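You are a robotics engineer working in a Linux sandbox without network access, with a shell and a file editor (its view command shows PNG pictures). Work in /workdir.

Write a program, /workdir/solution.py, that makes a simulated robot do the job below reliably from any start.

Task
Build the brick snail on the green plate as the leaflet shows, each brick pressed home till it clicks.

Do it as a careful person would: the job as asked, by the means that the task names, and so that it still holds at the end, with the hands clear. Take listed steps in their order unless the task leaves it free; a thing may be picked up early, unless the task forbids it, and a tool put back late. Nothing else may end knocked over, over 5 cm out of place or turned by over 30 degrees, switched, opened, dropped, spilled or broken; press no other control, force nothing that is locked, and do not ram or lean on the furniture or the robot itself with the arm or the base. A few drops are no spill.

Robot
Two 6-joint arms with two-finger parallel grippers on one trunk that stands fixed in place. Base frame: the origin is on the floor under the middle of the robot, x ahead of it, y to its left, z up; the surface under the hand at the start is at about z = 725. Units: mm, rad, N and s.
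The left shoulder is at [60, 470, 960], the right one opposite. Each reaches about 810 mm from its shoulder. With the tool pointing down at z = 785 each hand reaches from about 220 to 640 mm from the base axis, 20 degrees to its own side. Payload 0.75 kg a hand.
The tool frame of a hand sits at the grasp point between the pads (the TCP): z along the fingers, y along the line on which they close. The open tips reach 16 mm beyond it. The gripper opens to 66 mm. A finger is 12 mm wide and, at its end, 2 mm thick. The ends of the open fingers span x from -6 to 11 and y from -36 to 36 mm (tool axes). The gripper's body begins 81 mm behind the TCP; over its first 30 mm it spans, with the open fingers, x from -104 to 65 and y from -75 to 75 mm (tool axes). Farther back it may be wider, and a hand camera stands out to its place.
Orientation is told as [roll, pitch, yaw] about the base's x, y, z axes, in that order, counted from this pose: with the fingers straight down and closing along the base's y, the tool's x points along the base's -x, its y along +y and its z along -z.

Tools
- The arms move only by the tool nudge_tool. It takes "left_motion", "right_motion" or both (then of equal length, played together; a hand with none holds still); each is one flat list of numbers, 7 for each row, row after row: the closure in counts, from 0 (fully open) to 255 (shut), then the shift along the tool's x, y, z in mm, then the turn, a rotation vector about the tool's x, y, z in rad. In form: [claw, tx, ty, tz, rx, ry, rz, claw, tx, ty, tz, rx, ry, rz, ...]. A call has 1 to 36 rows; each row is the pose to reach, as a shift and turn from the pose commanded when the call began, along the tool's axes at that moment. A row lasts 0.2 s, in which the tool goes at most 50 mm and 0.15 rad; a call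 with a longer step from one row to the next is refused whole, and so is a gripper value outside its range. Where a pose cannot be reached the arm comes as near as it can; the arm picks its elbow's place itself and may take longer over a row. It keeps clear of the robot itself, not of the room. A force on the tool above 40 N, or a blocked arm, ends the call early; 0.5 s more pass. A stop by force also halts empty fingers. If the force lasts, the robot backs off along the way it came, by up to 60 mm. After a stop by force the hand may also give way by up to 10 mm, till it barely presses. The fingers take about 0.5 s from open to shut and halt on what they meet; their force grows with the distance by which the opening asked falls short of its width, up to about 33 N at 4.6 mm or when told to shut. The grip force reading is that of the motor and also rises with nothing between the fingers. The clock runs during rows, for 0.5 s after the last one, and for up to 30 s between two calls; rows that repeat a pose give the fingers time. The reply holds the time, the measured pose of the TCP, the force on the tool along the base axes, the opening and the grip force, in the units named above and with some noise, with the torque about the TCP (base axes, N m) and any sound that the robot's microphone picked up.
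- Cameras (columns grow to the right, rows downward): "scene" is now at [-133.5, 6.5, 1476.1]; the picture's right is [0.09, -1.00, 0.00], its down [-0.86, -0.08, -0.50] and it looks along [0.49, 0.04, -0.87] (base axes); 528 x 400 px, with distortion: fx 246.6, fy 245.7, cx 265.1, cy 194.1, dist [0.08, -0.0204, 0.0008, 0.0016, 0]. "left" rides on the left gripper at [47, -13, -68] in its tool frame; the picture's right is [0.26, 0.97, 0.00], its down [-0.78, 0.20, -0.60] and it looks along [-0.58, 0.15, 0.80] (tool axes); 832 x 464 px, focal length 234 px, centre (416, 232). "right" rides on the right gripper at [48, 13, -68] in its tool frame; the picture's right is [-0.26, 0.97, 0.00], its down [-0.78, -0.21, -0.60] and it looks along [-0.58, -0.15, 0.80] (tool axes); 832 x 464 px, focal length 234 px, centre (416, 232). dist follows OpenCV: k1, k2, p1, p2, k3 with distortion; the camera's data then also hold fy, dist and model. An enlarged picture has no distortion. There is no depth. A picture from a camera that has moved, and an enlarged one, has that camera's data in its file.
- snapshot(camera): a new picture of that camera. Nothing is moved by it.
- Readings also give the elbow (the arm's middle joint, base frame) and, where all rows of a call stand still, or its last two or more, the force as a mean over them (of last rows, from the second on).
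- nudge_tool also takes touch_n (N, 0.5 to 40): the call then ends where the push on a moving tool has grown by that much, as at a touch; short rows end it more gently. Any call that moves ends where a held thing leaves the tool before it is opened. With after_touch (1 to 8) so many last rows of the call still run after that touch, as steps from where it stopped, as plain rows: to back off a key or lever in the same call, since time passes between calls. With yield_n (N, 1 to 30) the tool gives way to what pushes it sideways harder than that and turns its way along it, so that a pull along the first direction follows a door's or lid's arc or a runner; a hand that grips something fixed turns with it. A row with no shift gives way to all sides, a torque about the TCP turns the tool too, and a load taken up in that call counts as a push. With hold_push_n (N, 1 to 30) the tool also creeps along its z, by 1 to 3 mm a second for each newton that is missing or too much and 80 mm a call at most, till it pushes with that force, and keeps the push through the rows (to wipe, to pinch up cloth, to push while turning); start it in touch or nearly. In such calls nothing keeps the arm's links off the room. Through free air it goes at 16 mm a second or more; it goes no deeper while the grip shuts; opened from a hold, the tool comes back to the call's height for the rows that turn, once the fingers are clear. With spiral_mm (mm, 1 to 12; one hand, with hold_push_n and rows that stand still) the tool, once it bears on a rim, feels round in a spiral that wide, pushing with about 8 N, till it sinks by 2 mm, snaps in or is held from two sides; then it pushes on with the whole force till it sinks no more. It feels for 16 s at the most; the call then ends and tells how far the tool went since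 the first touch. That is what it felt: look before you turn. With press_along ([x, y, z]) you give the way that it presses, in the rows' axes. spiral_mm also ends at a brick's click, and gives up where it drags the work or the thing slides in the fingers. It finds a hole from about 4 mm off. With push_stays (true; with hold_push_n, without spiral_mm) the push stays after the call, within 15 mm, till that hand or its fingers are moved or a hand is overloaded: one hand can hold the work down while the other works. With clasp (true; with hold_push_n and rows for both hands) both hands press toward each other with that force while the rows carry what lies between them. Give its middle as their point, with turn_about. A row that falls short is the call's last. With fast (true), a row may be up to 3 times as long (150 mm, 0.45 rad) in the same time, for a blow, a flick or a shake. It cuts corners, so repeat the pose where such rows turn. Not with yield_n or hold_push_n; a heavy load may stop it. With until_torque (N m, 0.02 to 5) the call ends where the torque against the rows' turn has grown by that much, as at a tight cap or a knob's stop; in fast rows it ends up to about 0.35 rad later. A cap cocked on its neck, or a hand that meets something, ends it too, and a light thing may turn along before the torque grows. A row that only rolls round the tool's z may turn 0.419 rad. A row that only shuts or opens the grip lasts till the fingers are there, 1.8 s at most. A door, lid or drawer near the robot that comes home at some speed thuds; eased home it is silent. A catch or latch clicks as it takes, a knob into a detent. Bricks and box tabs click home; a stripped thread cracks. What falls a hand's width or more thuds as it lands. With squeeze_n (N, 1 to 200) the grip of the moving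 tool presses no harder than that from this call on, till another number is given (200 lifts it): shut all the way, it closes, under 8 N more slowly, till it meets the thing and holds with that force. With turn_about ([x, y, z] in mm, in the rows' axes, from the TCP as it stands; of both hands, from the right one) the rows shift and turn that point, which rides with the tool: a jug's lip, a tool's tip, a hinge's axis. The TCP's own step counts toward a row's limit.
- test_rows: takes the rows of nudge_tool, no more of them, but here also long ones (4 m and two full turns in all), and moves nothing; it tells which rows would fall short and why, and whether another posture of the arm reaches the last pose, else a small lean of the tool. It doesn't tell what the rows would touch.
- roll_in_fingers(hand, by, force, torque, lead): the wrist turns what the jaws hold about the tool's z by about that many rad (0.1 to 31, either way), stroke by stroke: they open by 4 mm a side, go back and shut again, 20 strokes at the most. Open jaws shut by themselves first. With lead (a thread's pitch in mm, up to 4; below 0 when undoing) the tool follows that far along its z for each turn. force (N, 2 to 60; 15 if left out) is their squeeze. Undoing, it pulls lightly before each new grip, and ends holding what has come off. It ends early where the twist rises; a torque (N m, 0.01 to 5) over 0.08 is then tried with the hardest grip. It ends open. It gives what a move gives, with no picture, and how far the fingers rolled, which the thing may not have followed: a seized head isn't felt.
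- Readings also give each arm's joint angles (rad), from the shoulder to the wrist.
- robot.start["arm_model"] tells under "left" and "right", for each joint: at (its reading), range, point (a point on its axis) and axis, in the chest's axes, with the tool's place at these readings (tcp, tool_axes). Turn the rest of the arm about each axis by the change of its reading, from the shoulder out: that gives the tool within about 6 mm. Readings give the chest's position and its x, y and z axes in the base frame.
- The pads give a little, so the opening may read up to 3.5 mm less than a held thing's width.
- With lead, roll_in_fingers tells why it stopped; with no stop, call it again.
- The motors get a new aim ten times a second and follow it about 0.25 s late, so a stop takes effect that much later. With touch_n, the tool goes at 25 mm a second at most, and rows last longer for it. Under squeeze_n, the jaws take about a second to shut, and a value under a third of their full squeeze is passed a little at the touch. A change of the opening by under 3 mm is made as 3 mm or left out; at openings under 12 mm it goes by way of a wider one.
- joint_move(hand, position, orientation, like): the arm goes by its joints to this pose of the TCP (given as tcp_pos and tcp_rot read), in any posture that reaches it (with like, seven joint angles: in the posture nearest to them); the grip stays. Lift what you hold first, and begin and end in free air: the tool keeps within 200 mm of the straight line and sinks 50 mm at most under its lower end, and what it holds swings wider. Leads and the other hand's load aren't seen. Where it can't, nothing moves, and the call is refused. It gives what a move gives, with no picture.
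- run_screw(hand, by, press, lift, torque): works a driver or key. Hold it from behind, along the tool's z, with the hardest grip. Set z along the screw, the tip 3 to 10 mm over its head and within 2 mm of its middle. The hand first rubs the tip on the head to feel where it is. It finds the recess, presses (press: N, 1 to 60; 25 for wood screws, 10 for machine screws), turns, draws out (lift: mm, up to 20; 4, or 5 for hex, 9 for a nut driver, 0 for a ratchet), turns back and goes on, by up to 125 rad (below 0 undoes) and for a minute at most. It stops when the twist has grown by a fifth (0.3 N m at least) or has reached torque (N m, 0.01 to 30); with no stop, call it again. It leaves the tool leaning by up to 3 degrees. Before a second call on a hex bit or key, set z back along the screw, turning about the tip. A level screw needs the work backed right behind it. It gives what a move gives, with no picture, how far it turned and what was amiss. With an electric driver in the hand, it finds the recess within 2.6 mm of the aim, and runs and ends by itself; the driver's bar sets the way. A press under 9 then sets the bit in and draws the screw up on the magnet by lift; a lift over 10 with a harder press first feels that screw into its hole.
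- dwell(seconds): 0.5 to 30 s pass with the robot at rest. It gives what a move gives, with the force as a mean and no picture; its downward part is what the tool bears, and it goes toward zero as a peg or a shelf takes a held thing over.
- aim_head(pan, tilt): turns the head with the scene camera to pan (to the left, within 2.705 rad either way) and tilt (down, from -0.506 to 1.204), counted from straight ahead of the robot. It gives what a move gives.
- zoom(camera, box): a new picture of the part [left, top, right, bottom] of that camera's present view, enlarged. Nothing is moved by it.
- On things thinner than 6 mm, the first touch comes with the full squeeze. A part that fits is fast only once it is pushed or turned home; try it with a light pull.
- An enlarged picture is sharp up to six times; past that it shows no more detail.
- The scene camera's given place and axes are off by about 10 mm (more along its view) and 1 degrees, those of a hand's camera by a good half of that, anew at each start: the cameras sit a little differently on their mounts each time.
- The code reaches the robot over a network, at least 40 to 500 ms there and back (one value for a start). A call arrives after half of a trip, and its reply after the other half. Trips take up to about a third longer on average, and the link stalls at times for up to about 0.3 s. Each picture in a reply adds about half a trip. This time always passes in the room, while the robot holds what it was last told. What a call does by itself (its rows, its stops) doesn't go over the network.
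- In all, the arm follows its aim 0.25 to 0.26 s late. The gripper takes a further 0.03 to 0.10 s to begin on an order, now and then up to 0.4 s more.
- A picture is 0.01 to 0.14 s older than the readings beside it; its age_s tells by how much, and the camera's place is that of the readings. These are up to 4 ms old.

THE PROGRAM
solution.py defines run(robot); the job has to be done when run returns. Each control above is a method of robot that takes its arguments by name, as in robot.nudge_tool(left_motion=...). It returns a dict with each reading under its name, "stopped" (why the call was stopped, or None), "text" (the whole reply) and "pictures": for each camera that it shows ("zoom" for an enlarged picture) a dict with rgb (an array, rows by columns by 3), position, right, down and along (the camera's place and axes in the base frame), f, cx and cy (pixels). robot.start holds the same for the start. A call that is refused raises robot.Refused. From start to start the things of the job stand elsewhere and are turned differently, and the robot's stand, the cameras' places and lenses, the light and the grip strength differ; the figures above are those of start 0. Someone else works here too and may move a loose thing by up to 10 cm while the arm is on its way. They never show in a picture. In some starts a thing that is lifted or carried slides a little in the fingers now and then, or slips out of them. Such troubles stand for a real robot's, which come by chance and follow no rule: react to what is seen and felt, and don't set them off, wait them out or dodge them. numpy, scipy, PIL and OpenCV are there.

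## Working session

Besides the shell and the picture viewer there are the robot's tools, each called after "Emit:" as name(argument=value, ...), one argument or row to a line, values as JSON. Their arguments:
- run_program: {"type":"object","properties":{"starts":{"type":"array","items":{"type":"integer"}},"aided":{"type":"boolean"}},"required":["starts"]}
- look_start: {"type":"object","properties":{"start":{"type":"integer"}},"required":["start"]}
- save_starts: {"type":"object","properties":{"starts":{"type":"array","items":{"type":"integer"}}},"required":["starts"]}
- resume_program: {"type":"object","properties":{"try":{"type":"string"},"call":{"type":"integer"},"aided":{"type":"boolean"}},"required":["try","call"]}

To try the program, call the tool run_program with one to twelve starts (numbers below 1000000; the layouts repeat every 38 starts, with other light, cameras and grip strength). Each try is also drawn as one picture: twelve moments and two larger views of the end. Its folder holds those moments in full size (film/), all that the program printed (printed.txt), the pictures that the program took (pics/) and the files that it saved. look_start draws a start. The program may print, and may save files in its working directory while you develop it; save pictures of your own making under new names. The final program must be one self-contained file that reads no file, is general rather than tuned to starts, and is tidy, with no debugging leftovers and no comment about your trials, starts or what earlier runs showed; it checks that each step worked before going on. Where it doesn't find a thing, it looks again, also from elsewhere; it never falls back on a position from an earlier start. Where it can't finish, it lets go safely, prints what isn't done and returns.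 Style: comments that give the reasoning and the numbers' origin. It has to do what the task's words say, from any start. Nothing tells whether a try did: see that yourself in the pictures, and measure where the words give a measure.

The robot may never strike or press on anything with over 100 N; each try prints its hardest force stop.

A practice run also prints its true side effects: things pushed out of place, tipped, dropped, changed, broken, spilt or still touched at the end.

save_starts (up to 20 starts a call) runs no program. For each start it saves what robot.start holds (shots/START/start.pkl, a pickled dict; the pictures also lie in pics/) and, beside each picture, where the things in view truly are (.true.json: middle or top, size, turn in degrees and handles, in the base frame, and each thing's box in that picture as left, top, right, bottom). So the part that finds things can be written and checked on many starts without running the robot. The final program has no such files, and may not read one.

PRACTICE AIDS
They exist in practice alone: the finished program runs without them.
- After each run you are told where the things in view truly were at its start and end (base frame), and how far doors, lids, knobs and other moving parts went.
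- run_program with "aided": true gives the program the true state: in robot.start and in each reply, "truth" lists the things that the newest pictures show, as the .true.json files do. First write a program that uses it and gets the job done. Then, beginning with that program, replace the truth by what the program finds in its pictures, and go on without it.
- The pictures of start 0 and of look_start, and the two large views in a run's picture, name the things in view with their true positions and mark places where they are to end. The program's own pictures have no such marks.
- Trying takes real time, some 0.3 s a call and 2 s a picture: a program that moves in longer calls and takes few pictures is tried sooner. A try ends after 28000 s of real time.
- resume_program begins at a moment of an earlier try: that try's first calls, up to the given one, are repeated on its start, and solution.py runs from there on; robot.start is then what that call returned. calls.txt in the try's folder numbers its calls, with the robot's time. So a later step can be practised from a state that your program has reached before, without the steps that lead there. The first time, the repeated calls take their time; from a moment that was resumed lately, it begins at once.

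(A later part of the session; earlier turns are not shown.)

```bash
                if leg.arm.clear_of_body(T):
                    return leg
        return None

    def choose_head(self):
        """The plate is the same from both ends, so the head goes where the arms have it easiest."""
        def effort(turn):
            return sum(min(min(cost + 10 * abs(pitch), 100) for arm, t, pitch in product(self.arms, pick_turns(kind), PITCHES)
                           for cost, _ in self.seatings(arm, kind, at(yaw=turn) @ seat_pose(seat), t, pitch))
                       for kind, _, seats in STEPS for seat in seats)

        self.plate = self.plate @ at(yaw=min((0, np.pi), key=effort))

    # ---- taking a brick and putting it down

    def spy(self, arm, brick, view, reach):
        """The brick's pose from a view of it, or None if it is no longer there."""
        self.hide_snail(view)
        yaws = [0] if brick.kind == 'round' else np.radians(np.arange(-9, 10, 3))
        found = match_brick(view, brick.kind, brick.colour, brick.pose, reach, yaws)
        pose = view.pose @ found.X
        return level(pose, pose[2, 3]) if found.score > GOOD_FIT else None

    def fetch(self, leg):
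        """Take the leg's brick. False if it isn't where it was; what the hand saw is then noted instead."""
        arm, brick = leg.arm, leg.brick
        self.forget(brick)
        arm.grip(OPEN)
        self.travel(arm, raised(brick.pose @ leg.grasp, 75))
        view = arm.look()
        pose = self.spy(arm, brick, view, 28)
        if pose is not None:
            arm.grip(2 * SHAPES[brick.kind].half[1] + PLAY)
            arm.go(raised(pose @ leg.grasp, 28))
            pose = self.spy(arm, brick._replace(pose=pose), arm.look(apply(pose, [0, 0, 12]), 55), 8)
        if pose is None:
            arm.grip(OPEN)
            arm.go(raised(brick.pose @ leg.grasp, 140))
            self.look_round(arm.look(), brick.colour)
            return False
        goal = pose @ leg.grasp
        arm.go(raised(goal, 12), step=15)
        for _ in range(4):
            arm.go(goal, step=6)
            miss = apply(arm.pose, [0, 0, TIP]) - apply(goal, [0, 0, TIP])
            if np.hypot(*miss[:2]) < 1.5 and abs(miss[2]) < (1 if brick.kind == 'tile' else 2):
                break
        arm.grip(0)
        arm.load = Load(brick.kind, brick.colour, leg.held)
        if not arm.holds():
            raise Trouble(f'the fingers closed to {arm.width} mm')
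        arm.go(raised(arm.pose, 30), step=15)
        self.feel(arm, arm.look(apply(arm.pose @ leg.held, [0, 0, 10]), 45))
        return True

    def feel(self, arm, view):
        """Find the held brick in a view. Between the pads it can only slide along x and z and turn about y."""
        kind, colour, pose = arm.load
        parts, X, sigma = alone(kind), inv(arm.mount) @ pose, np.array([3, 3, 3, 0.05, 0.05, 0.05])
        best = fit(view, parts, X, sigma, (1, 0.7, 0.5, 0.3, 0.25))
        if best.score < 0.62:
            for z, pitch in product((0, 4, -3), (0, 0.15, -0.15)):
                start = inv(arm.mount) @ at(z=TIP) @ frame(rot([0, pitch, 0]), (0, 0, z - TIP)) @ pose
                for rough in search(view, parts, start, 9, [0], colour):
                    best = max(best, fit(view, parts, rough.X, sigma, (1.5, 1, 0.7, 0.5, 0.3, 0.25)), key=lambda f: f.score)
        if best.score < GOOD_FIT:
            raise Trouble("the held brick can't be made out")
        arm.load = Load(kind, colour, arm.mount @ best.X)
        return best.X

    def lower(self, arm, most):
        """Down in steps of 2 mm till the tool stops following them; False if it meets nothing."""
        for _ in range(int(most / 2)):
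            z, force = arm.pose[2, 3], arm.force
            arm.shift([0, 0, -2])
            if z - arm.pose[2, 3] < 0.9 and arm.force > force + 1:
                return True
        return False

    def let_go(self, arm):
        arm.load = None
        arm.grip(min(arm.width + PLAY + 2, OPEN))
        arm.go(raised(arm.pose, 35), step=12)

    def put_down(self, arm, spot):
        self.travel(arm, raised(spot, 25) @ inv(arm.load.pose))
        self.feel(arm, arm.look(apply(arm.pose @ arm.load.pose, [0, 0, 10]), 45))
        arm.go(raised(spot, 12) @ inv(arm.load.pose), step=10)
        arm.go(raised(spot, 4) @ inv(arm.load.pose), step=5)
        if not self.lower(arm, 14):
            raise Trouble('the brick meets no table')
        pose = arm.pose @ arm.load.pose
        self.bricks.append(Brick(arm.load.kind, arm.load.colour, level(pose, spot[2, 3]), 1.0))
        self.let_go(arm)

    # ---- setting a brick on the snail

    def sight(self, arm, seat, anew=False):
        """Fit the held brick and the snail to one picture."""
        view = arm.look() if anew else arm.look(apply(self.plate @ seat, [0, 0, 10]), 50 if arm.load.kind == 'round' else 80)
        fingers = view.blockers
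        self.hide_snail(view)
        X = self.feel(arm, view)
        view.blockers = fingers + [(SHAPES[arm.load.kind], X, 2.5)]
        if not anew:
            found = fit(view, self.parts, inv(view.pose) @ self.plate, [4, 4, 4, 0.03, 0.03, 0.03], (2, 1.5, 1, 0.7, 0.5, 0.3, 0.3))
            if found.score > GOOD_FIT:
                self.plate = view.pose @ found.X
                return
        self.plate = self.find_snail_again(arm, view)

    def misfit(self, arm, seat):
        """The held brick's shift and turn from its seat, in the seat's axes."""
        d = untwist(inv(self.plate @ seat) @ arm.pose @ arm.load.pose)
        return d * [1, 1, 1, 1, 1, arm.load.kind != 'round']

    def slant(self, arm, seat):
        """How far the way down to the seat leans, in mm along the seat's x and y for each mm of height.

        A joint that has to reverse first stands still for 2 to 20 mm of command. So the brick comes in on a slant
        that keeps every joint turning one way, even with corrections added, and from the side that has no neighbour."""
        here = self.plate @ seat
        q = arm.ik(here @ inv(arm.load.pose), arm.q + arm.offset)
        rates = np.linalg.inv(arm.chain(q)[1])[[0, 1, 2, 4], :3] @ here[:3, :3]
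        shape, options = SHAPES[arm.load.kind], [0.45 * np.array([np.cos(a), np.sin(a)]) for a in np.arange(0, 6.28, np.pi / 12)]
        for other, A in self.parts[1:]:
            way = apply(inv(seat), A[:3, 3])
            if way[2] > -1 and (np.abs(way[:2]) < shape.half + other.half + 5).all():
                options = [s for s in options if s @ way[:2] < -0.15 * np.linalg.norm(way[:2])]
        return max(options, key=lambda s: (np.abs(rates @ [*s, 1]) / np.linalg.norm(rates[:, :2], axis=1)).min())

    def land(self, arm, seat):
        """One go at bringing the brick down onto its studs, which catch it from about 1 mm off."""
        slant, shape = self.slant(arm, seat), SHAPES[arm.load.kind]

        def goal(h):
            return self.plate @ seat @ at(*slant * max(h - TOUCH, 0), h, self.spin(arm, seat)) @ inv(arm.load.pose)

        def step(h):
            arm.shift(apply(goal(h) @ arm.load.pose, [0, 0, 0]) - apply(arm.pose @ arm.load.pose, [0, 0, 0]))

        def off():
            d = self.misfit(arm, seat)
            return np.hypot(*d[:2]) + abs(d[5]) * (shape.half[0] - 8) * 0.7

        for _ in range(3):                                       # all turning is done up here
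            arm.go(goal(38), step=15)
            arm.go(goal(26), step=6)
            self.sight(arm, seat)
            d = self.misfit(arm, seat)
            if np.hypot(*d[3:5]) < 0.012 and abs(d[5]) * shape.half[0] < 0.35:
                break
        for h in (18, 13, 9.5):
            step(h)
        self.sight(arm, seat)
        for h in (7, TOUCH):
            step(h)
        if off() > 0.45:
            step(TOUCH - 0.3)
        if off() > 0.7:
            return False
        arm.shift((self.plate @ seat)[:3, 2] * (2.6 - self.misfit(arm, seat)[2]))
        arm.push(arm.force + 5, (self.plate @ seat)[:3, 3])
        self.sight(arm, seat)
        return off() < 0.75

    def spin(self, arm, seat):
        """A round brick has no turn of its own, so the hand's is kept square to the seat."""
        if arm.load.kind != 'round':
            return 0.0
        across = (inv(arm.load.pose))[:3, 1]
        return wrap(2 * -bearing(across)) / 2

    def press(self, arm, point):
        """Press harder step by step till it clicks, then ease off. The robot stops a move at 40 N."""
        clicks = self.rig.clicks
        for force in (20, 26, 31, 35, 38, 45):
            arm.push(force, point)
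            if self.rig.clicks > clicks:
                break
        for _ in range(3):
            if arm.force > 6:
                arm.push(3, point)
        return self.rig.clicks > clicks

    def place(self, arm, seat):
        kind = arm.load.kind
        self.travel(arm, raised(level(self.plate, TABLE) @ seat, 45) @ inv(arm.load.pose))
        self.sight(arm, seat, anew=True)
        for _ in range(8):
            if self.land(arm, seat):
                clicked = self.press(arm, (self.plate @ seat)[:3, 3])
                self.sight(arm, seat)
                if clicked or self.misfit(arm, seat)[2] < 2.5:
                    self.let_go(arm)
                    return clicked
            arm.go(raised(arm.pose, 12), step=6)
            self.sight(arm, seat)
        raise Trouble("the brick doesn't find its studs")

    def add(self, kind, colour, seat):
        for _ in range(6):
            leg = self.plan(kind, colour, seat)
            if leg is None:
                self.scout(kind, colour)
                leg = self.plan(kind, colour, seat)
            if leg is None:
                raise Trouble(f'no {colour} {kind} brick is to be had')
            if not self.fetch(leg):
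                continue
            if leg.spot is not None:
                self.put_down(leg.arm, leg.spot)
                continue
            clicked = self.place(leg.arm, seat)
            self.parts.append((SHAPES[kind], seat))
            print(f'{colour} {kind}:', 'clicked' if clicked else 'NO CLICK')
            return
        raise Trouble(f"the {colour} {kind} brick doesn't get to the plate")

    def clear_up(self):
        for arm in self.arms:
            if arm.load and arm.holds():
                spots = self.spots(arm.load.kind, lambda p: arm.strain(pointing_down(p + TIP * UP, 0)) + np.linalg.norm(p - arm.pose[:3, 3]) / 50)
                self.put_down(arm, at(*spots[0], bearing((arm.pose @ arm.load.pose)[:, 0])))
            elif not arm.parked:
                self.let_go(arm)
            arm.grip(OPEN)
        self.survey()

    def build(self):
        self.survey()
        self.calibrate()
        self.survey()
        self.choose_head()
        for kind, colour, seats in STEPS:
            for seat in seats:
                for _ in range(4):
                    try:
                        self.add(kind, colour, seat_pose(seat))
                        break
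                    except Trouble as trouble:
                        print(f'{colour} {kind}: {trouble}')
                        self.clear_up()
                else:
                    print(f'Not done: {colour} {kind}')
                    return
        print('The snail is built.')


def run(robot):
    builder = Builder(robot)
    builder.build()
    for arm in builder.arms:
        builder.park(arm)
E
cat > /workdir/dev/harness.py <<'E'
"""Development wrapper: logs calls, pictures and fits."""
import pickle, time, traceback, sys, cv2, numpy as np
import snail as S
np.set_printoptions(suppress=True,linewidth=200,precision=2)
D=np.array([1,1,1,57.3,57.3,57.3])
def f6(T): return np.round(S.untwist(T)*D,1)
class G: n=0; clock=0; truth=None; log=[]; t0=time.time(); pics=0; view=None
def say(*a): print('[%d %.0fs]'%(G.n,G.clock),*a)
def wrap(cls,name,after=None,before=None):
    old=getattr(cls,name)
    def new(self,*a,**k):
        if before: before(self,*a,**k)
        r=old(self,*a,**k)
        if after: after(self,r,*a,**k)
        return r
    setattr(cls,name,new)
def draw(view,parts,X,img=None,col=(0,255,255)):
    img=view.rgb.copy() if img is None else img
    e=S.visible(view,parts,X)
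    for u in view.project(S.apply(X,e[:,:3])): cv2.circle(img,(int(u[0]*16),int(u[1]*16)),8,col,-1,cv2.LINE_AA,4)
    return img
def after_call(rig,r,control,**k):
    G.n+=1; G.clock=r.get('clock',G.clock)
    if r.get('truth'): G.truth=r['truth']
    extra=[l for l in r['text'].split('\n') if not l.startswith(('left_','right_','chest','head pan','clock','left joints','right joints')) and 'times; it has' not in l and not l.startswith('stops so far')]
    if control=='nudge_tool' and extra: say('TEXT',extra)
    if control=='test_rows' and 'short' in r['text']: say('TEST',r['text'][:110])
    G.log.append(dict(n=G.n,control=control,args=k,r={a:b for a,b in r.items() if a!='pictures'}))
wrap(S.Rig,'call',after_call)
def after_look(arm,v,*a,**k):
    G.view=v; G.log.append(dict(n=G.n,control='look',arm=arm.name,pose=v.pose.copy(),f=v.f,centre=v.centre,mount=arm.mount,width=arm.width,balance=arm.balance,load=arm.load and tuple(arm.load),png=cv2.imencode('.jpg',v.rgb[...,::-1],[1,97])[1]))
wrap(S.Arm,'look',after_look)
def after_play(arm,r,*a,**k): G.log.append(dict(n=G.n,control='state',arm=arm.name,q=arm.q,cmd=arm.cmd,pose=arm.pose,force=arm.force))
wrap(S.Arm,'play',after_play)
oldfit=S.fit
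class Last: fits=[]
def fit(view,parts,X,*a,**k):
    r=oldfit(view,parts,X,*a,**k); Last.fits.append((parts,r)); del Last.fits[:-60]; return r
S.fit=fit
def best(test): return max([r.score for p,r in Last.fits if test(p)],default=0)
def clear(*a,**k): Last.fits.clear()
def after_sight(b,r,arm,seat,anew=False):
    G.seat=seat; G.b=b
    say('  sight held %.2f snail %.2f'%(best(lambda p:p is not b.parts),best(lambda p:p is b.parts)),'REL',np.round(b.misfit(arm,seat)*D,2),'F',arm.force,'plate',f6(b.plate),'H',f6(arm.load.pose@S.frame(S.FINGERS_DOWN))[:3])
wrap(S.Builder,'sight',after_sight,clear)
G.seat=None
def after_shift(arm,r,*a,**k):
    if G.seat is not None and arm.load: say('     shift',np.round(G.b.misfit(arm,G.seat)*D,2),arm.force)
    else: say('     shift',arm.pose[:3,3],arm.force)
wrap(S.Arm,'shift',after_shift)
def after_push(arm,r,force,point):
    say('     push %.0f'%force,np.round(G.b.misfit(arm,G.seat)*D,2) if arm.load else arm.pose[:3,3],arm.force,arm.width)
wrap(S.Arm,'push',after_push)
def after_plan(b,leg,kind,colour,seat):
    G.seat=None
    if leg is None: say('PLAN none',kind,colour,[(x.kind,x.colour,x.pose[:3,3].round().tolist(),round(x.score,2)) for x in b.bricks if x.colour==colour]); return
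    T=leg.brick.pose@leg.grasp; l,y=S.lean_and_yaw(T)
    say('PLAN',kind,colour,leg.arm.name,'cost %.1f'%leg.cost,'at',leg.brick.pose[:3,3].round(),'lean',np.degrees(l[:2]).round(),'yaw %.0f'%np.degrees(y),'spot',None if leg.spot is None else f6(leg.spot),'real %.0f'%(time.time()-G.t0))
wrap(S.Builder,'plan',after_plan)
def after_spy(b,r,arm,brick,view,reach): say('  spy %.2f'%best(lambda p:True),None if r is None else f6(S.inv(brick.pose)@r))
wrap(S.Builder,'spy',after_spy,clear)
def after_fetch(b,r,leg): say('  fetched',r,leg.arm.width,'%.2f'%best(lambda p:True),f6(S.inv(leg.held)@leg.arm.load.pose) if r else '')
wrap(S.Builder,'fetch',after_fetch)
def after_survey(b,r): say('SURVEY',f6(b.plate),[(x.kind[:2]+x.colour[0],*x.pose[:3,3].round().astype(int).tolist(),round(x.score,2)) for x in b.bricks])
wrap(S.Builder,'survey',after_survey)
wrap(S.Builder,'calibrate',lambda b,r: say('CALIB',b.scene_error,[(f6(S.inv(a.stated_mount)@a.mount),np.degrees(a.offset).round(1)) for a in b.arms]))
wrap(S.Builder,'slant',lambda b,r,*a: say('  slant',r))
def run(robot):
    try: S.run(robot)
    except Exception: traceback.print_exc(file=sys.stdout)
    say('END real %.0f'%(time.time()-G.t0))
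    pickle.dump(G.log,open('log.pkl','wb')); print(' '*2100)
E
cat > /workdir/solution.py <<'E'
import sys; sys.path.insert(0,'/workdir/dev')
from harness import run
E
cd /workdir/src; python3 - <<'E'
s=open('b_vision.py').read()
s=s.replace("""            found += sorted(guesses, key=lambda b: b.score)[-1:]
    return found""","""            found += sorted(guesses, key=lambda b: b.score)[-1:]
    return [b._replace(pose=level(b.pose, b.pose[2, 3])) for b in found if b.score > GOOD_FIT]""")
open('b_vision.py','w').write(s)
E
cd ../dev; sh mk.sh; python3 -c "import harness"; python3 -m pyflakes snail.py 2>&1 | head
```

```text
python3.13: No module named pyflakes
```

Emit:
run_program(
  starts=[1,2,5],
  aided=true,
)

```text
start 1: the program ran to its end; ended at 829 s after 539 calls; force stops 2, the hardest at 50 N; side effects: snail is still touched; picture: runs/011_start1/film.png
truly, at the start (base frame, mm): green base plate middle [312.0, -26.0, 730.0], turned -24.0 degrees; yellow two-by-four brick middle [289.0, -239.0, 742.0], turned -90.0 degrees; yellow two-by-four brick middle [409.0, 371.0, 737.0], turned -45.0 degrees; red two-by-four brick middle [311.0, 379.0, 737.0], turned -23.0 degrees; orange two-by-two sloped brick middle [346.0, -292.0, 742.0], turned -93.0 degrees; orange two-by-two sloped brick middle [482.0, 285.0, 737.0], turned -42.0 degrees; red two-by-two building tile middle [352.0, -225.0, 733.0], turned -92.0 degrees; yellow two-by-two brick middle [301.0, 177.0, 742.0], turned 92.0 degrees; yellow two-by-two brick middle [284.0, -319.0, 742.0], turned 87.0 degrees; black round brick middle [283.0, 220.0, 742.0], turned -149.0 degrees; black round brick middle [250.0, 356.0, 737.0], turned -140.0 degrees; white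 brick tray middle [314.0, 209.0, 732.0], turned -92.0 degrees; grey brick tray middle [360.0, -265.0, 732.0], turned -93.0 degrees; brick snail leaflet middle [716.0, -72.0, 858.0], turned -86.0 degrees
truly, at the end (base frame, mm): green base plate middle [452.0, -1.0, 730.0], turned -31.0 degrees; yellow two-by-four brick middle [479.0, -18.0, 743.0], turned -31.0 degrees; yellow two-by-four brick middle [424.0, 15.0, 743.0], turned -31.0 degrees; red two-by-four brick middle [466.0, -9.0, 762.0], turned -31.0 degrees; orange two-by-two sloped brick middle [479.0, -17.0, 782.0], turned -31.0 degrees; orange two-by-two sloped brick middle [452.0, -1.0, 782.0], turned 149.0 degrees; red two-by-two building tile middle [466.0, -9.0, 792.0], turned 60.0 degrees; yellow two-by-two brick middle [411.0, 23.0, 782.0], turned 59.0 degrees; yellow two-by-two brick middle [411.0, 23.0, 762.0], turned -121.0 degrees; black round brick middle [283.0, 220.0, 742.0], turned -149.0 degrees; black round brick middle [408.0, 34.0, 801.0], turned 107.0 degrees; white brick tray middle [314.0, 209.0, 732.0], turned -92.0 degrees; grey brick tray middle [360.0, -268.0, 732.0], turned -93.0 degrees; brick snail leaflet middle [716.0, -72.0, 858.0], turned -86.0 degrees
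    self.play(aims)
    ~~~~~~~~~^^^^^^
  File "/workdir/dev/harness.py", line 13, in new
    r=old(self,*a,**k)
  File "/workdir/dev/snail.py", line 662, in play
    raise Trouble(reply['stopped'])
snail.Trouble: stopped in row 4 (left hand): the force on the tool passed its limit at 50 N (the readings are from after the stop); the commanded pose is now the measured one
[539 829s] END real 1308

start 2: the program ran to its end; ended at 732 s after 497 calls; force stops 1, the hardest at 58 N; side effects: snail is still touched; snail is still touched; picture: runs/011_start2/film.png
truly, at the start (base frame, mm): green base plate middle [446.0, 74.0, 730.0], turned 174.0 degrees; yellow two-by-four brick middle [326.0, -139.0, 742.0], turned -86.0 degrees; yellow two-by-four brick middle [417.0, 460.0, 737.0], turned 6.0 degrees; red two-by-four brick middle [316.0, 448.0, 737.0], turned 177.0 degrees; orange two-by-two sloped brick middle [386.0, -188.0, 742.0], turned -89.0 degrees; orange two-by-two sloped brick middle [547.0, 365.0, 737.0], turned 43.0 degrees; red two-by-two building tile middle [388.0, -121.0, 733.0], turned -88.0 degrees; yellow two-by-two brick middle [384.0, 264.0, 742.0], turned 92.0 degrees; yellow two-by-two brick middle [326.0, -219.0, 742.0], turned 91.0 degrees; black round brick middle [478.0, 436.0, 737.0], turned 91.0 degrees; black round brick middle [314.0, 312.0, 742.0], turned -76.0 degrees; grey brick tray middle [398.0, -160.0, 732.0], turned -89.0 degrees; white brick tray middle [397.0, 296.0, 732.0], turned -92.0 degrees
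truly, at the end (base frame, mm): green base plate middle [387.0, 100.0, 731.0], turned 173.0 degrees; yellow two-by-four brick middle [355.0, 103.0, 744.0], turned -7.0 degrees; yellow two-by-four brick middle [419.0, 96.0, 743.0], turned -7.0 degrees; red two-by-four brick middle [403.0, 98.0, 763.0], turned 173.0 degrees; orange two-by-two sloped brick middle [387.0, 100.0, 782.0], turned 173.0 degrees; orange two-by-two sloped brick middle [419.0, 96.0, 782.0], turned -6.0 degrees; red two-by-two building tile middle [403.0, 98.0, 793.0], turned -97.0 degrees; yellow two-by-two brick middle [339.0, 105.0, 763.0], turned 83.0 degrees; yellow two-by-two brick middle [339.0, 105.0, 782.0], turned 83.0 degrees; black round brick middle [332.0, 114.0, 802.0], turned -1.0 degrees; black round brick middle [314.0, 312.0, 742.0], turned -76.0 degrees; white brick tray middle [397.0, 296.0, 732.0], turned -92.0 degrees; grey brick tray middle [398.0, -160.0, 732.0], turned -89.0 degrees; brick snail leaflet middle [769.0, 6.0, 858.0], turned -94.0 degrees
    self.play(aims)
    ~~~~~~~~~^^^^^^
  File "/workdir/dev/harness.py", line 13, in new
    r=old(self,*a,**k)
  File "/workdir/dev/snail.py", line 662, in play
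    raise Trouble(reply['stopped'])
snail.Trouble: stopped in row 2 (left hand): the force on the tool passed its limit at 58 N (the readings are from after the stop); the commanded pose is now the measured one
[497 732s] END real 1096

start 5: the program ran to its end; ended at 16 s after 10 calls; force stops 0; side effects: none; picture: runs/011_start5/film.png
truly, at the start (base frame, mm): green base plate middle [429.0, -43.0, 730.0], turned -15.0 degrees; yellow two-by-four brick middle [293.0, -219.0, 742.0], turned -101.0 degrees; yellow two-by-four brick middle [392.0, 272.0, 742.0], turned -88.0 degrees; red two-by-four brick middle [322.0, 394.0, 737.0], turned 49.0 degrees; orange two-by-two sloped brick middle [338.0, -282.0, 742.0], turned -105.0 degrees; orange two-by-two sloped brick middle [543.0, 184.0, 737.0], turned 77.0 degrees; red two-by-two building tile middle [357.0, -218.0, 733.0], turned -103.0 degrees; yellow two-by-two brick middle [387.0, 191.0, 742.0], turned 93.0 degrees; yellow two-by-two brick middle [272.0, -297.0, 742.0], turned 75.0 degrees; black round brick middle [344.0, 237.0, 742.0], turned -88.0 degrees; black round brick middle [425.0, 372.0, 737.0], turned -99.0 degrees; grey brick tray middle [357.0, -259.0, 732.0], turned -105.0 degrees; white brick tray middle [398.0, 223.0, 732.0], turned -91.0 degrees
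truly, at the end (base frame, mm): green base plate middle [429.0, -43.0, 730.0], turned -15.0 degrees; yellow two-by-four brick middle [293.0, -219.0, 742.0], turned -101.0 degrees; yellow two-by-four brick middle [392.0, 272.0, 742.0], turned -88.0 degrees; red two-by-four brick middle [322.0, 394.0, 737.0], turned 49.0 degrees; orange two-by-two sloped brick middle [338.0, -282.0, 742.0], turned -105.0 degrees; orange two-by-two sloped brick middle [543.0, 184.0, 737.0], turned 77.0 degrees; red two-by-two building tile middle [357.0, -218.0, 733.0], turned -103.0 degrees; yellow two-by-two brick middle [387.0, 191.0, 742.0], turned 93.0 degrees; yellow two-by-two brick middle [272.0, -297.0, 742.0], turned 75.0 degrees; black round brick middle [344.0, 237.0, 742.0], turned -88.0 degrees; black round brick middle [425.0, 372.0, 737.0], turned -99.0 degrees; white brick tray middle [398.0, 223.0, 732.0], turned -91.0 degrees; grey brick tray middle [357.0, -259.0, 732.0], turned -105.0 degrees; brick snail leaflet middle [731.0, -64.0, 858.0], turned -89.0 degrees
 new
    r=old(self,*a,**k)
  File "/workdir/dev/snail.py", line 893, in calibrate
    plates.append(self.find_snail_again(arm, arm.look()))
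                  ~~~~~~~~~~~~~~~~~~~~~^^^^^^^^^^^^^^^^^
  File "/workdir/dev/snail.py", line 905, in find_snail_again
    raise Trouble("the hand's camera doesn't find the plate")
snail.Trouble: the hand's camera doesn't find the plate
[10 16s] END real 26
```

```bash
cd /workdir; grep -v "shift\|slant" runs/011_start1/printed.txt | cut -c1-190 | head -75
```

```text
[7 8s] SURVEY [303.  -29.3 725.    0.    0.  156.6] [('loy', 395, 366, 726, 0.76), ('loy', 285, -245, 726, 0.75), ('sqy', 281, -326, 727, 0.78), ('sqy', 293, 174, 726, 0.81), ('lor', 298, 37
[14 34s] CALIB [ -5.75 -11.44   0.12] [(array([-1.6, -0. ,  2.3, -0.2,  0. ,  0.5]), array([ 0. , -0.3, -0.4,  0.4,  0.8, -0. ])), (array([ 2.2,  1.6,  5.8, -0.1, -0. ,  0.1]), array([ 0. , 
[20 41s] SURVEY [308.6 -17.9 725.    0.    0.  156.6] [('loy', 400, 378, 726, 0.76), ('loy', 291, -233, 726, 0.76), ('sqy', 286, -314, 727, 0.79), ('sqy', 298, 186, 726, 0.81), ('lor', 304, 
[21 41s] PLAN long yellow right cost 0.0 at [ 291. -233.  726.] lean [ 0. -0.] yaw 91 spot None real 69
[23 57s]   spy 0.74 [ 5.4  7.5  3.5  0.   0.  -1.8]
[26 61s]   spy 0.82 [ 0.1  0.6 -0.2  0.   0.   0. ]
[31 69s]   fetched True 30.4 0.84 [ 0.1 -0.   0.5 -0.4 -0.3 -0.1]
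[33 73s]   sight held 0.73 snail 0.95 REL [-9.97  0.79 41.14  1.49 -0.97  1.33] F 0.8 plate [296.6 -17.8 724.5  -0.7  -0.4 156.9] H [ 0.1 -0.1 24.1]
[36 77s]   sight held 0.78 snail 0.72 REL [ 8.32  4.92 29.03 -0.85  0.52  0.08] F 1.8 plate [296.6 -17.8 724.9  -0.4  -0.  156.8] H [ 0.1 -0.1 24.2]
[39 80s]   sight held 0.79 snail 0.72 REL [ 8.94  3.72 30.97 -0.54  0.14 -0.31] F 2.1 plate [296.6 -17.9 725.1  -0.3   0.  156.9] H [ 0.  -0.1 24.1]
[43 86s]   sight held 0.78 snail 0.67 REL [ 1.89  2.03  8.86 -0.22  0.05 -0.31] F 2.7 plate [296.7 -17.5 725.   -0.4  -0.  156.8] H [ 0.1 -0.1 24.1]
[48 92s]   sight held 0.79 snail 0.67 REL [-0.19  0.75 11.51 -0.09 -0.1  -0.27] F -4.2 plate [296.7 -17.7 725.2  -0.4  -0.  156.8] H [ 0.1 -0.1 24.2]
[51 96s]   sight held 0.79 snail 0.74 REL [ 9.88  7.21 30.55  0.14  0.06  0.01] F 1.3 plate [296.3 -17.6 725.1  -0.3  -0.  156.8] H [ 0.1 -0.  24.1]
[55 102s]   sight held 0.78 snail 0.67 REL [ 2.53  0.58  9.66  0.15  0.05 -0.02] F 2.4 plate [296.7 -17.8 725.1  -0.4  -0.  156.9] H [ 0.1 -0.1 24.1]
[60 108s]   sight held 0.79 snail 0.67 REL [-0.76  1.01 12.34  0.3   0.11  0.02] F -3.9 plate [296.7 -17.8 725.   -0.4  -0.  156.9] H [ 0.1 -0.1 24.1]
[63 112s]   sight held 0.79 snail 0.74 REL [10.17  7.68 28.56  0.4  -0.03 -0.39] F 0.9 plate [296.6 -17.6 724.9  -0.3   0.  156.8] H [ 0.1 -0.1 24.1]
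[67 117s]   sight held 0.78 snail 0.67 REL [ 2.72  0.75  9.42  0.51 -0.04 -0.4 ] F 2.3 plate [296.7 -17.6 725.   -0.4  -0.1 156.8] H [ 0.1 -0.  24.1]
[72 124s]   sight held 0.79 snail 0.66 REL [-0.64  1.48 12.1   0.89 -0.01 -0.41] F -4.3 plate [296.6 -17.8 725.   -0.4   0.  156.8] H [ 0.1 -0.1 24.1]
[75 127s]   sight held 0.80 snail 0.74 REL [ 9.77  6.75 29.36  0.16 -0.04 -0.12] F 1.7 plate [296.5 -17.6 725.1  -0.4   0.  156.8] H [ 0.1 -0.  24.1]
[79 133s]   sight held 0.77 snail 0.67 REL [ 2.43  1.13 10.14  0.25 -0.08 -0.06] F 2.4 plate [296.6 -17.6 725.   -0.4  -0.1 156.9] H [ 0.1 -0.1 24.2]
[83 139s]      push 9 [-0.2  -1.99  3.83 -0.4  -0.06 -0.15] 7.8 30.4
[84 139s]   sight held 0.78 snail 0.65 REL [-0.05 -0.09  3.75 -0.28 -0.03 -0.11] F 7.8 plate [297.2 -15.8 725.   -0.4  -0.1 156.8] H [ 0.1 -0.1 24.1]
[85 141s]      push 20 [-0.32 -0.21  3.03 -0.46 -0.07 -0.11] 20.3 30.4
[86 143s]      push 26 [-0.32 -0.21  2.83 -0.46 -0.07 -0.11] 24.5 30.4
[87 144s]      push 31 [-0.27 -0.21  2.51 -0.57 -0.   -0.11] 26.1 30.4
[88 146s] TEXT ['heard: click']
[88 146s]      push 35 [-0.16  0.18 -0.56 -0.46 -0.12 -0.12] 31.1 30.4
[89 147s]      push 3 [-0.37  0.49 -0.26 -0.28 -0.07 -0.12] 7.9 30.4
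[90 148s]      push 3 [-0.44  0.73 -0.15 -0.17 -0.07 -0.23] 3.4 30.4
[91 148s]   sight held 0.77 snail 0.59 REL [-0.05 -0.02  0.35 -0.17 -0.18 -0.08] F 3.4 plate [296.8 -16.6 725.2  -0.4   0.  156.7] H [ 0.1 -0.1 23.5]
yellow long: clicked
[95 160s] PLAN long yellow left cost 0.0 at [400. 378. 726.] lean [ 0. -0.] yaw -45 spot None real 231
[97 162s]   spy 0.77 [-11.2   0.4   1.7   0.    0.   -6.1]
[100 166s]   spy 0.84 [-1.7 -2.3  0.   0.   0.  -0. ]
[105 174s]   fetched True 30.7 0.85 [-0.2  0.2  0.2  1.  -1.8 -0.2]
[107 178s]   sight held 0.75 snail 0.86 REL [21.58  2.66 37.57  0.08  1.24  6.9 ] F 2.5 plate [320.7 -23.1 726.6   1.1  -0.8 154.6] H [-0.1 -0.2 24.7]
[110 182s]   sight held 0.81 snail 0.69 REL [ 8.48  0.98 24.87  0.15 -0.58 -0.41] F 2.7 plate [320.7 -23.6 726.7   0.9  -1.4 154.7] H [ 0.  -0.2 24.7]
[114 187s]   sight held 0.82 snail 0.71 REL [ 1.77  1.11  9.78  0.33 -0.61 -0.38] F 2.2 plate [320.7 -24.  726.7   0.9  -1.5 154.7] H [ 0.  -0.2 24.6]
[119 194s]   sight held 0.82 snail 0.71 REL [ 2.09 -1.67  6.58  0.16 -0.78  0.07] F -4.4 plate [321.6 -24.3 726.8   1.   -1.4 154.5] H [ 0.  -0.3 24.6]
[122 198s]   sight held 0.82 snail 0.69 REL [10.64  2.21 30.66 -0.31  0.08  0.19] F 2.9 plate [321.7 -23.8 726.6   0.9  -1.5 154.5] H [-0.  -0.2 24.7]
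[126 203s]   sight held 0.82 snail 0.71 REL [ 1.25  0.61 10.34 -0.24  0.15 -0.18] F 1.9 plate [321.8 -24.3 726.7   0.9  -1.5 154.5] H [-0.  -0.2 24.7]
[131 210s]   sight held 0.80 snail 0.71 REL [ 0.39 -0.44 12.07 -0.52 -0.25 -0.08] F -4.7 plate [322.3 -24.5 726.6   1.   -1.5 154.4] H [-0.  -0.2 24.7]
[134 214s]   sight held 0.82 snail 0.71 REL [ 7.81  3.82 33.58  0.66  0.58  0.14] F 2.1 plate [322.5 -24.1 726.5   0.8  -1.5 154.4] H [-0.  -0.2 24.7]
[137 217s]   sight held 0.81 snail 0.71 REL [ 9.3   0.7  28.6  -0.1   0.16 -0.09] F 1.7 plate [322.4 -24.3 726.4   0.9  -1.4 154.4] H [-0.  -0.2 24.7]
[141 223s]   sight held 0.81 snail 0.71 REL [ 1.47  0.5   9.07 -0.22  0.1  -0.1 ] F 2.0 plate [322.5 -24.7 726.8   0.9  -1.5 154.4] H [ 0.  -0.2 24.7]
[146 229s]   sight held 0.80 snail 0.72 REL [-0.37 -0.22 13.46 -0.18  0.27 -0.12] F -3.9 plate [323.3 -25.  726.7   1.   -1.5 154.3] H [ 0.  -0.2 24.7]
[149 233s]   sight held 0.82 snail 0.68 REL [12.72  1.47 30.01 -0.24 -0.25  0.37] F 1.6 plate [323.4 -24.8 726.3   0.9  -1.5 154.3] H [-0.  -0.2 24.7]
[153 238s]   sight held 0.81 snail 0.71 REL [ 1.8   0.16  8.36 -0.13 -0.23  0.34] F 2.4 plate [323.6 -25.4 726.7   1.   -1.5 154.3] H [ 0.  -0.2 24.6]
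[158 244s]   sight held 0.82 snail 0.71 REL [ 2.01 -2.33  8.7  -0.56 -0.93  0.18] F -5.3 plate [324.1 -26.  726.3   1.   -1.4 154.5] H [ 0.  -0.2 24.6]
[161 248s]   sight held 0.82 snail 0.71 REL [ 8.64  3.37 31.13  0.17  0.15 -0.36] F 1.3 plate [324.3 -25.6 726.7   0.8  -1.4 154.5] H [-0.  -0.1 24.7]
[165 254s]   sight held 0.82 snail 0.69 REL [ 3.26 -0.73  7.9   0.47  0.3  -0.27] F 2.2 plate [324.5 -26.1 726.7   0.8  -1.5 154.5] H [-0.  -0.2 24.7]
[170 261s]      push 7 [-0.33 -0.18  3.71  0.46  0.28 -0.2 ] 5.9 30.4
[171 261s]   sight held 0.82 snail 0.72 REL [ 0.07  0.06  3.47  0.54  0.32 -0.09] F 5.9 plate [325.1 -26.5 726.7   0.9  -1.5 154.3] H [ 0.  -0.2 24.6]
[172 264s]      push 20 [ 0.44 -0.4   3.28  0.58  0.06  0.06] 18.6 30.4
[173 265s] TEXT ['heard: click']
[173 265s]      push 26 [ 0.8  -0.66  0.36  0.69 -0.01  0.17] 22.4 30.4
[174 266s]      push 3 [ 0.98 -0.35  0.16  0.69 -0.01  0.17] 5.2 30.4
[175 266s]   sight held 0.81 snail 0.72 REL [ 0.08  0.07  0.14  0.33 -0.11  0.04] F 5.2 plate [324.7 -25.8 726.9   0.9  -1.5 154.3] H [-0.  -0.2 24.5]
yellow long: clicked
[177 270s] PLAN long red left cost 2.1 at [304. 386. 725.] lean [ -5. -11.] yaw -23 spot None real 411
[180 276s]   spy 0.81 [-15.5   1.5  -0.    0.    0.   -1.7]
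[183 280s]   spy 0.84 [-1.2  0.4  0.5  0.   0.  -0. ]
[191 290s]   fetched True 30.4 0.88 [-0.   0.   0.3  0.1 -1.   0.1]
[193 295s]   sight held 0.76 snail 0.93 REL [ 3.32  0.94 35.4   0.62  0.75  0.28] F 1.2 plate [325.4 -25.2 726.    1.7  -0.8 158. ] H [ 2.1  0.1 25.5]
[196 299s]   sight held 0.82 snail 0.80 REL [ 0.26 12.12 26.21 -0.04 -0.67 -0.48] F -0.1 plate [325.3 -25.1 727.    0.5  -0.1 158.5] H [ 2.1  0.  25.5]
[200 304s]   sight held 0.78 snail 0.77 REL [ 0.13  2.37 12.47 -0.25 -0.82 -0.29] F -0.7 plate [325.9 -25.4 726.9   0.4  -0.  158.5] H [ 2.2  0.1 25.3]
[205 311s]   sight held 0.78 snail 0.77 REL [ 1.86 -2.6   4.68 -0.58 -1.12 -0.52] F -3.6 plate [325.7 -24.3 726.6   0.5   0.  158.6] H [ 2.2  0.  25.4]
[208 315s]   sight held 0.79 snail 0.78 REL [-12.4   -0.33  32.33   0.46   0.61  -0.05] F 1.9 plate [324.8 -24.9 727.    0.5   0.1 158.6] H [ 2.2 -0.  25.4]
[211 319s]   sight held 0.80 snail 0.78 REL [-10.17  -1.18  29.3    0.36   0.32  -0.06] F 1.5 plate [325.  -24.7 727.    0.4   0.1 158.7] H [ 2.1  0.  25.4]
[215 324s]   sight held 0.79 snail 0.78 REL [-2.03 -0.67  9.5   0.54  0.51 -0.04] F 3.4 plate [325.7 -24.3 727.1   0.4   0.1 158.6] H [ 2.1  0.1 25.4]
[219 330s]      push 10 [0.11 0.22 3.12 0.78 0.23 0.08] 10.8 30.4
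[220 330s]   sight held 0.79 snail 0.79 REL [-0.23  0.03  3.08  0.84  0.27 -0.  ] F 10.8 plate [325.4 -24.2 727.1   0.5   0.  158.8] H [ 2.1  0.1 25.4]
[221 332s]      push 20 [ 0.03 -0.03  2.73  1.04  0.03  0.24] 17.7 30.4
[222 334s]      push 26 [ 2.15 -0.04  1.44  1.9  -1.03  0.94] 22.3 30.4
[223 335s]      push 31 [ 4.63 -0.23 -0.37  2.17 -1.93  1.56] 29.7 30.7
```

View /workdir/runs/011_start1/film.png

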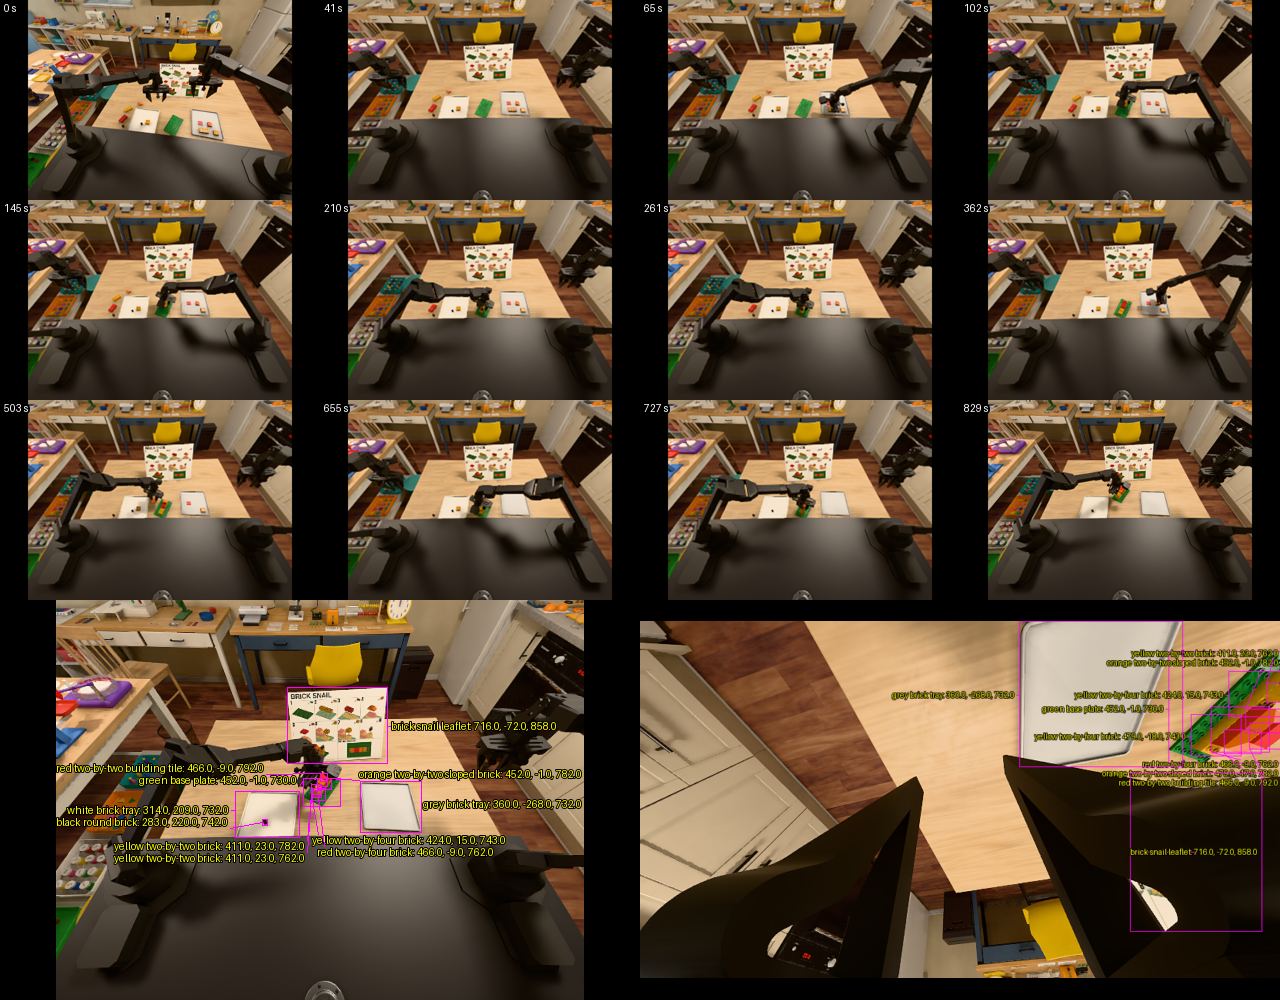

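```bash
cd /workdir; sed -n 9,52p runs/011_start1/printed.txt | cut -c1-90 | grep -v "^yel"; echo ......; grep -n "PLAN round" runs/011_start1/printed.txt; awk '/PLAN round/{f=1} f' runs/011_start1/printed.txt | grep -v "shift\|File\|\^\|~" | cut -c1-170 | head -32
```

```text
[33 73s]   slant [0.39 0.22]
[36 77s]   sight held 0.78 snail 0.72 REL [ 8.32  4.92 29.03 -0.85  0.52  0.08] F 1.8 plat
[39 80s]   sight held 0.79 snail 0.72 REL [ 8.94  3.72 30.97 -0.54  0.14 -0.31] F 2.1 plat
[40 83s]      shift [ 5.35  2.89 18.42 -0.47  0.1  -0.27] 2.8
[41 85s]      shift [ 3.17  1.58 12.72 -0.47  0.11 -0.28] 1.5
[42 86s]      shift [ 1.62  1.92  9.12 -0.36  0.11 -0.29] 2.7
[43 86s]   sight held 0.78 snail 0.67 REL [ 1.89  2.03  8.86 -0.22  0.05 -0.31] F 2.7 plat
[44 88s]      shift [ 0.51 -0.63  7.5  -0.52  0.1  -0.28] 1.7
[45 89s]      shift [-1.25 -0.83  6.99 -0.64  0.04 -0.28] 2.2
[46 90s]      shift [-1.57 -2.29  6.05 -1.09  0.18 -0.28] 2.3
[48 92s]   sight held 0.79 snail 0.67 REL [-0.19  0.75 11.51 -0.09 -0.1  -0.27] F -4.2 pla
[48 92s]   slant [0.39 0.22]
[51 96s]   sight held 0.79 snail 0.74 REL [ 9.88  7.21 30.55  0.14  0.06  0.01] F 1.3 plat
[52 99s]      shift [ 4.67  3.07 18.37  0.11  0.05  0.14] 2.1
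[53 100s]      shift [ 2.98  1.65 13.27  0.11  0.06  0.13] 1.1
[54 102s]      shift [ 1.6   0.45  9.66 -0.01  0.06  0.12] 2.4
[55 102s]   sight held 0.78 snail 0.67 REL [ 2.53  0.58  9.66  0.15  0.05 -0.02] F 2.4 pla
[56 104s]      shift [ 0.02 -0.07  7.06 -0.07  0.07 -0.06] 3.3
[57 105s]      shift [-0.05 -1.04  6.15 -0.24  0.07 -0.06] 1.8
[58 106s]      shift [-0.71 -2.01  6.12 -0.58  0.08 -0.06] 3.0
[60 108s]   sight held 0.79 snail 0.67 REL [-0.76  1.01 12.34  0.3   0.11  0.02] F -3.9 pl
[60 108s]   slant [0.39 0.22]
[63 112s]   sight held 0.79 snail 0.74 REL [10.17  7.68 28.56  0.4  -0.03 -0.39] F 0.9 pla
[64 115s]      shift [ 5.45  3.71 17.77  0.4  -0.03 -0.38] 1.5
[65 116s]      shift [ 2.47  1.45 13.15  0.27 -0.03 -0.39] 1.6
[66 117s]      shift [ 2.42  0.78  9.46  0.27 -0.02 -0.4 ] 2.3
[67 117s]   sight held 0.78 snail 0.67 REL [ 2.72  0.75  9.42  0.51 -0.04 -0.4 ] F 2.3 pla
[68 119s]      shift [ 0.32  0.43  7.19  0.34  0.   -0.41] 2.8
[69 121s]      shift [-0.84 -0.41  5.39  0.34  0.   -0.41] 2.2
[70 122s]      shift [-0.96 -1.23  5.47  0.11 -0.05 -0.41] 2.1
[72 124s]   sight held 0.79 snail 0.66 REL [-0.64  1.48 12.1   0.89 -0.01 -0.41] F -4.3 pl
[72 124s]   slant [0.39 0.22]
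[75 127s]   sight held 0.80 snail 0.74 REL [ 9.77  6.75 29.36  0.16 -0.04 -0.12] F 1.7 pla
[76 130s]      shift [ 4.57  3.27 18.79  0.07 -0.07 -0.02] 3.4
[77 131s]      shift [ 2.54  1.6  11.59  0.06 -0.06 -0.04] 1.9
[78 133s]      shift [ 1.8   1.05 10.49  0.06 -0.06 -0.04] 2.4
[79 133s]   sight held 0.77 snail 0.67 REL [ 2.43  1.13 10.14  0.25 -0.08 -0.06] F 2.4 pla
[80 135s]      shift [-0.12 -0.05  7.36  0.05 -0.08 -0.03] 2.4
[81 136s]      shift [ 0.08 -0.06  4.86  0.06 -0.08 -0.04] 2.8
[82 137s]      shift [-0.22 -0.46  3.95 -0.06 -0.07 -0.04] 3.6
[83 139s]      push 9 [-0.2  -1.99  3.83 -0.4  -0.06 -0.15] 7.8 30.4
[84 139s]   sight held 0.78 snail 0.65 REL [-0.05 -0.09  3.75 -0.28 -0.03 -0.11] F 7.8 pla
[85 141s]      push 20 [-0.32 -0.21  3.03 -0.46 -0.07 -0.11] 20.3 30.4
[86 143s]      push 26 [-0.32 -0.21  2.83 -0.46 -0.07 -0.11] 24.5 30.4
......
333:[505 773s] PLAN round black left cost 0.0 at [242. 362. 728.] lean [ 0. -0.] yaw -0 spot None real 1210
[505 773s] PLAN round black left cost 0.0 at [242. 362. 728.] lean [ 0. -0.] yaw -0 spot None real 1210
[508 780s]   spy 0.85 [19.2 -6.   0.2  0.   0.  -0. ]
[511 784s]   spy 0.83 [-0.5 -0.8  0.7  0.   0.  -0. ]
[517 792s]   fetched True 14.4 0.83 [ 0.2 -0.9 -1.5  0.7  0.5  0. ]
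[519 798s]   sight held 0.69 snail 0.78 REL [-2.69 -5.25 36.74 -0.58 -0.59 -0.  ] F -0.1 plate [313.8 -29.3 725.7  -0.8   0.4 155.5] H [ 0.4 -0.1 27.5]
[519 798s]   slant [0.12 0.43]
[522 803s]   sight held 0.71 snail 0.73 REL [ 0.13 10.88 28.32  0.33 -0.01 -0.  ] F 2.5 plate [313.6 -29.1 725.3  -0.7   0.  155.6] H [ 0.7 -0.2 27.1]
[526 808s]   sight held 0.70 snail 0.73 REL [ 0.3   2.69  9.37  0.51 -0.22 -0.  ] F 2.4 plate [313.4 -29.1 725.6  -0.7  -0.  155.5] H [ 0.8 -0.2 26.9]
[530 815s]      push 12 [-0.91  0.72  5.26  0.67  0.03 -0.  ] 13.6 14.4
[531 815s]   sight held 0.71 snail 0.73 REL [-0.36  0.64  5.43 -1.04 -0.3  -0.  ] F 13.6 plate [314.  -29.6 725.6  -0.7   0.  155.6] H [ 1.2 -0.4 26.9]
[532 817s]      push 20 [ 0.01  0.71  4.93 -0.96 -0.4  -0.  ] 16.7 14.4
[533 818s] TEXT ['heard: click']
[533 818s]      push 26 [ 2.04 -2.11 -4.2  -1.7  -1.23 -0.  ] 16.5 14.7
[534 820s]      push 3 [ 2.09 -1.97 -4.3  -1.7  -1.23 -0.  ] 9.2 14.4
[535 821s]      push 3 [ 2.13 -1.94 -4.39 -1.75 -1.11 -0.  ] 4.4 14.4
black round: the held brick can't be made out
[537 826s] TEXT ['heard: pop, click']
[539 829s] TEXT ['stopped in row 4 (left hand): the force on the tool passed its limit at 50 N (the readings are from after the stop); the commanded pose is now the measu
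Traceback (most recent call last):
snail.Trouble: the held brick can't be made out

During handling of the above exception, another exception occurred:

Traceback (most recent call last):
```

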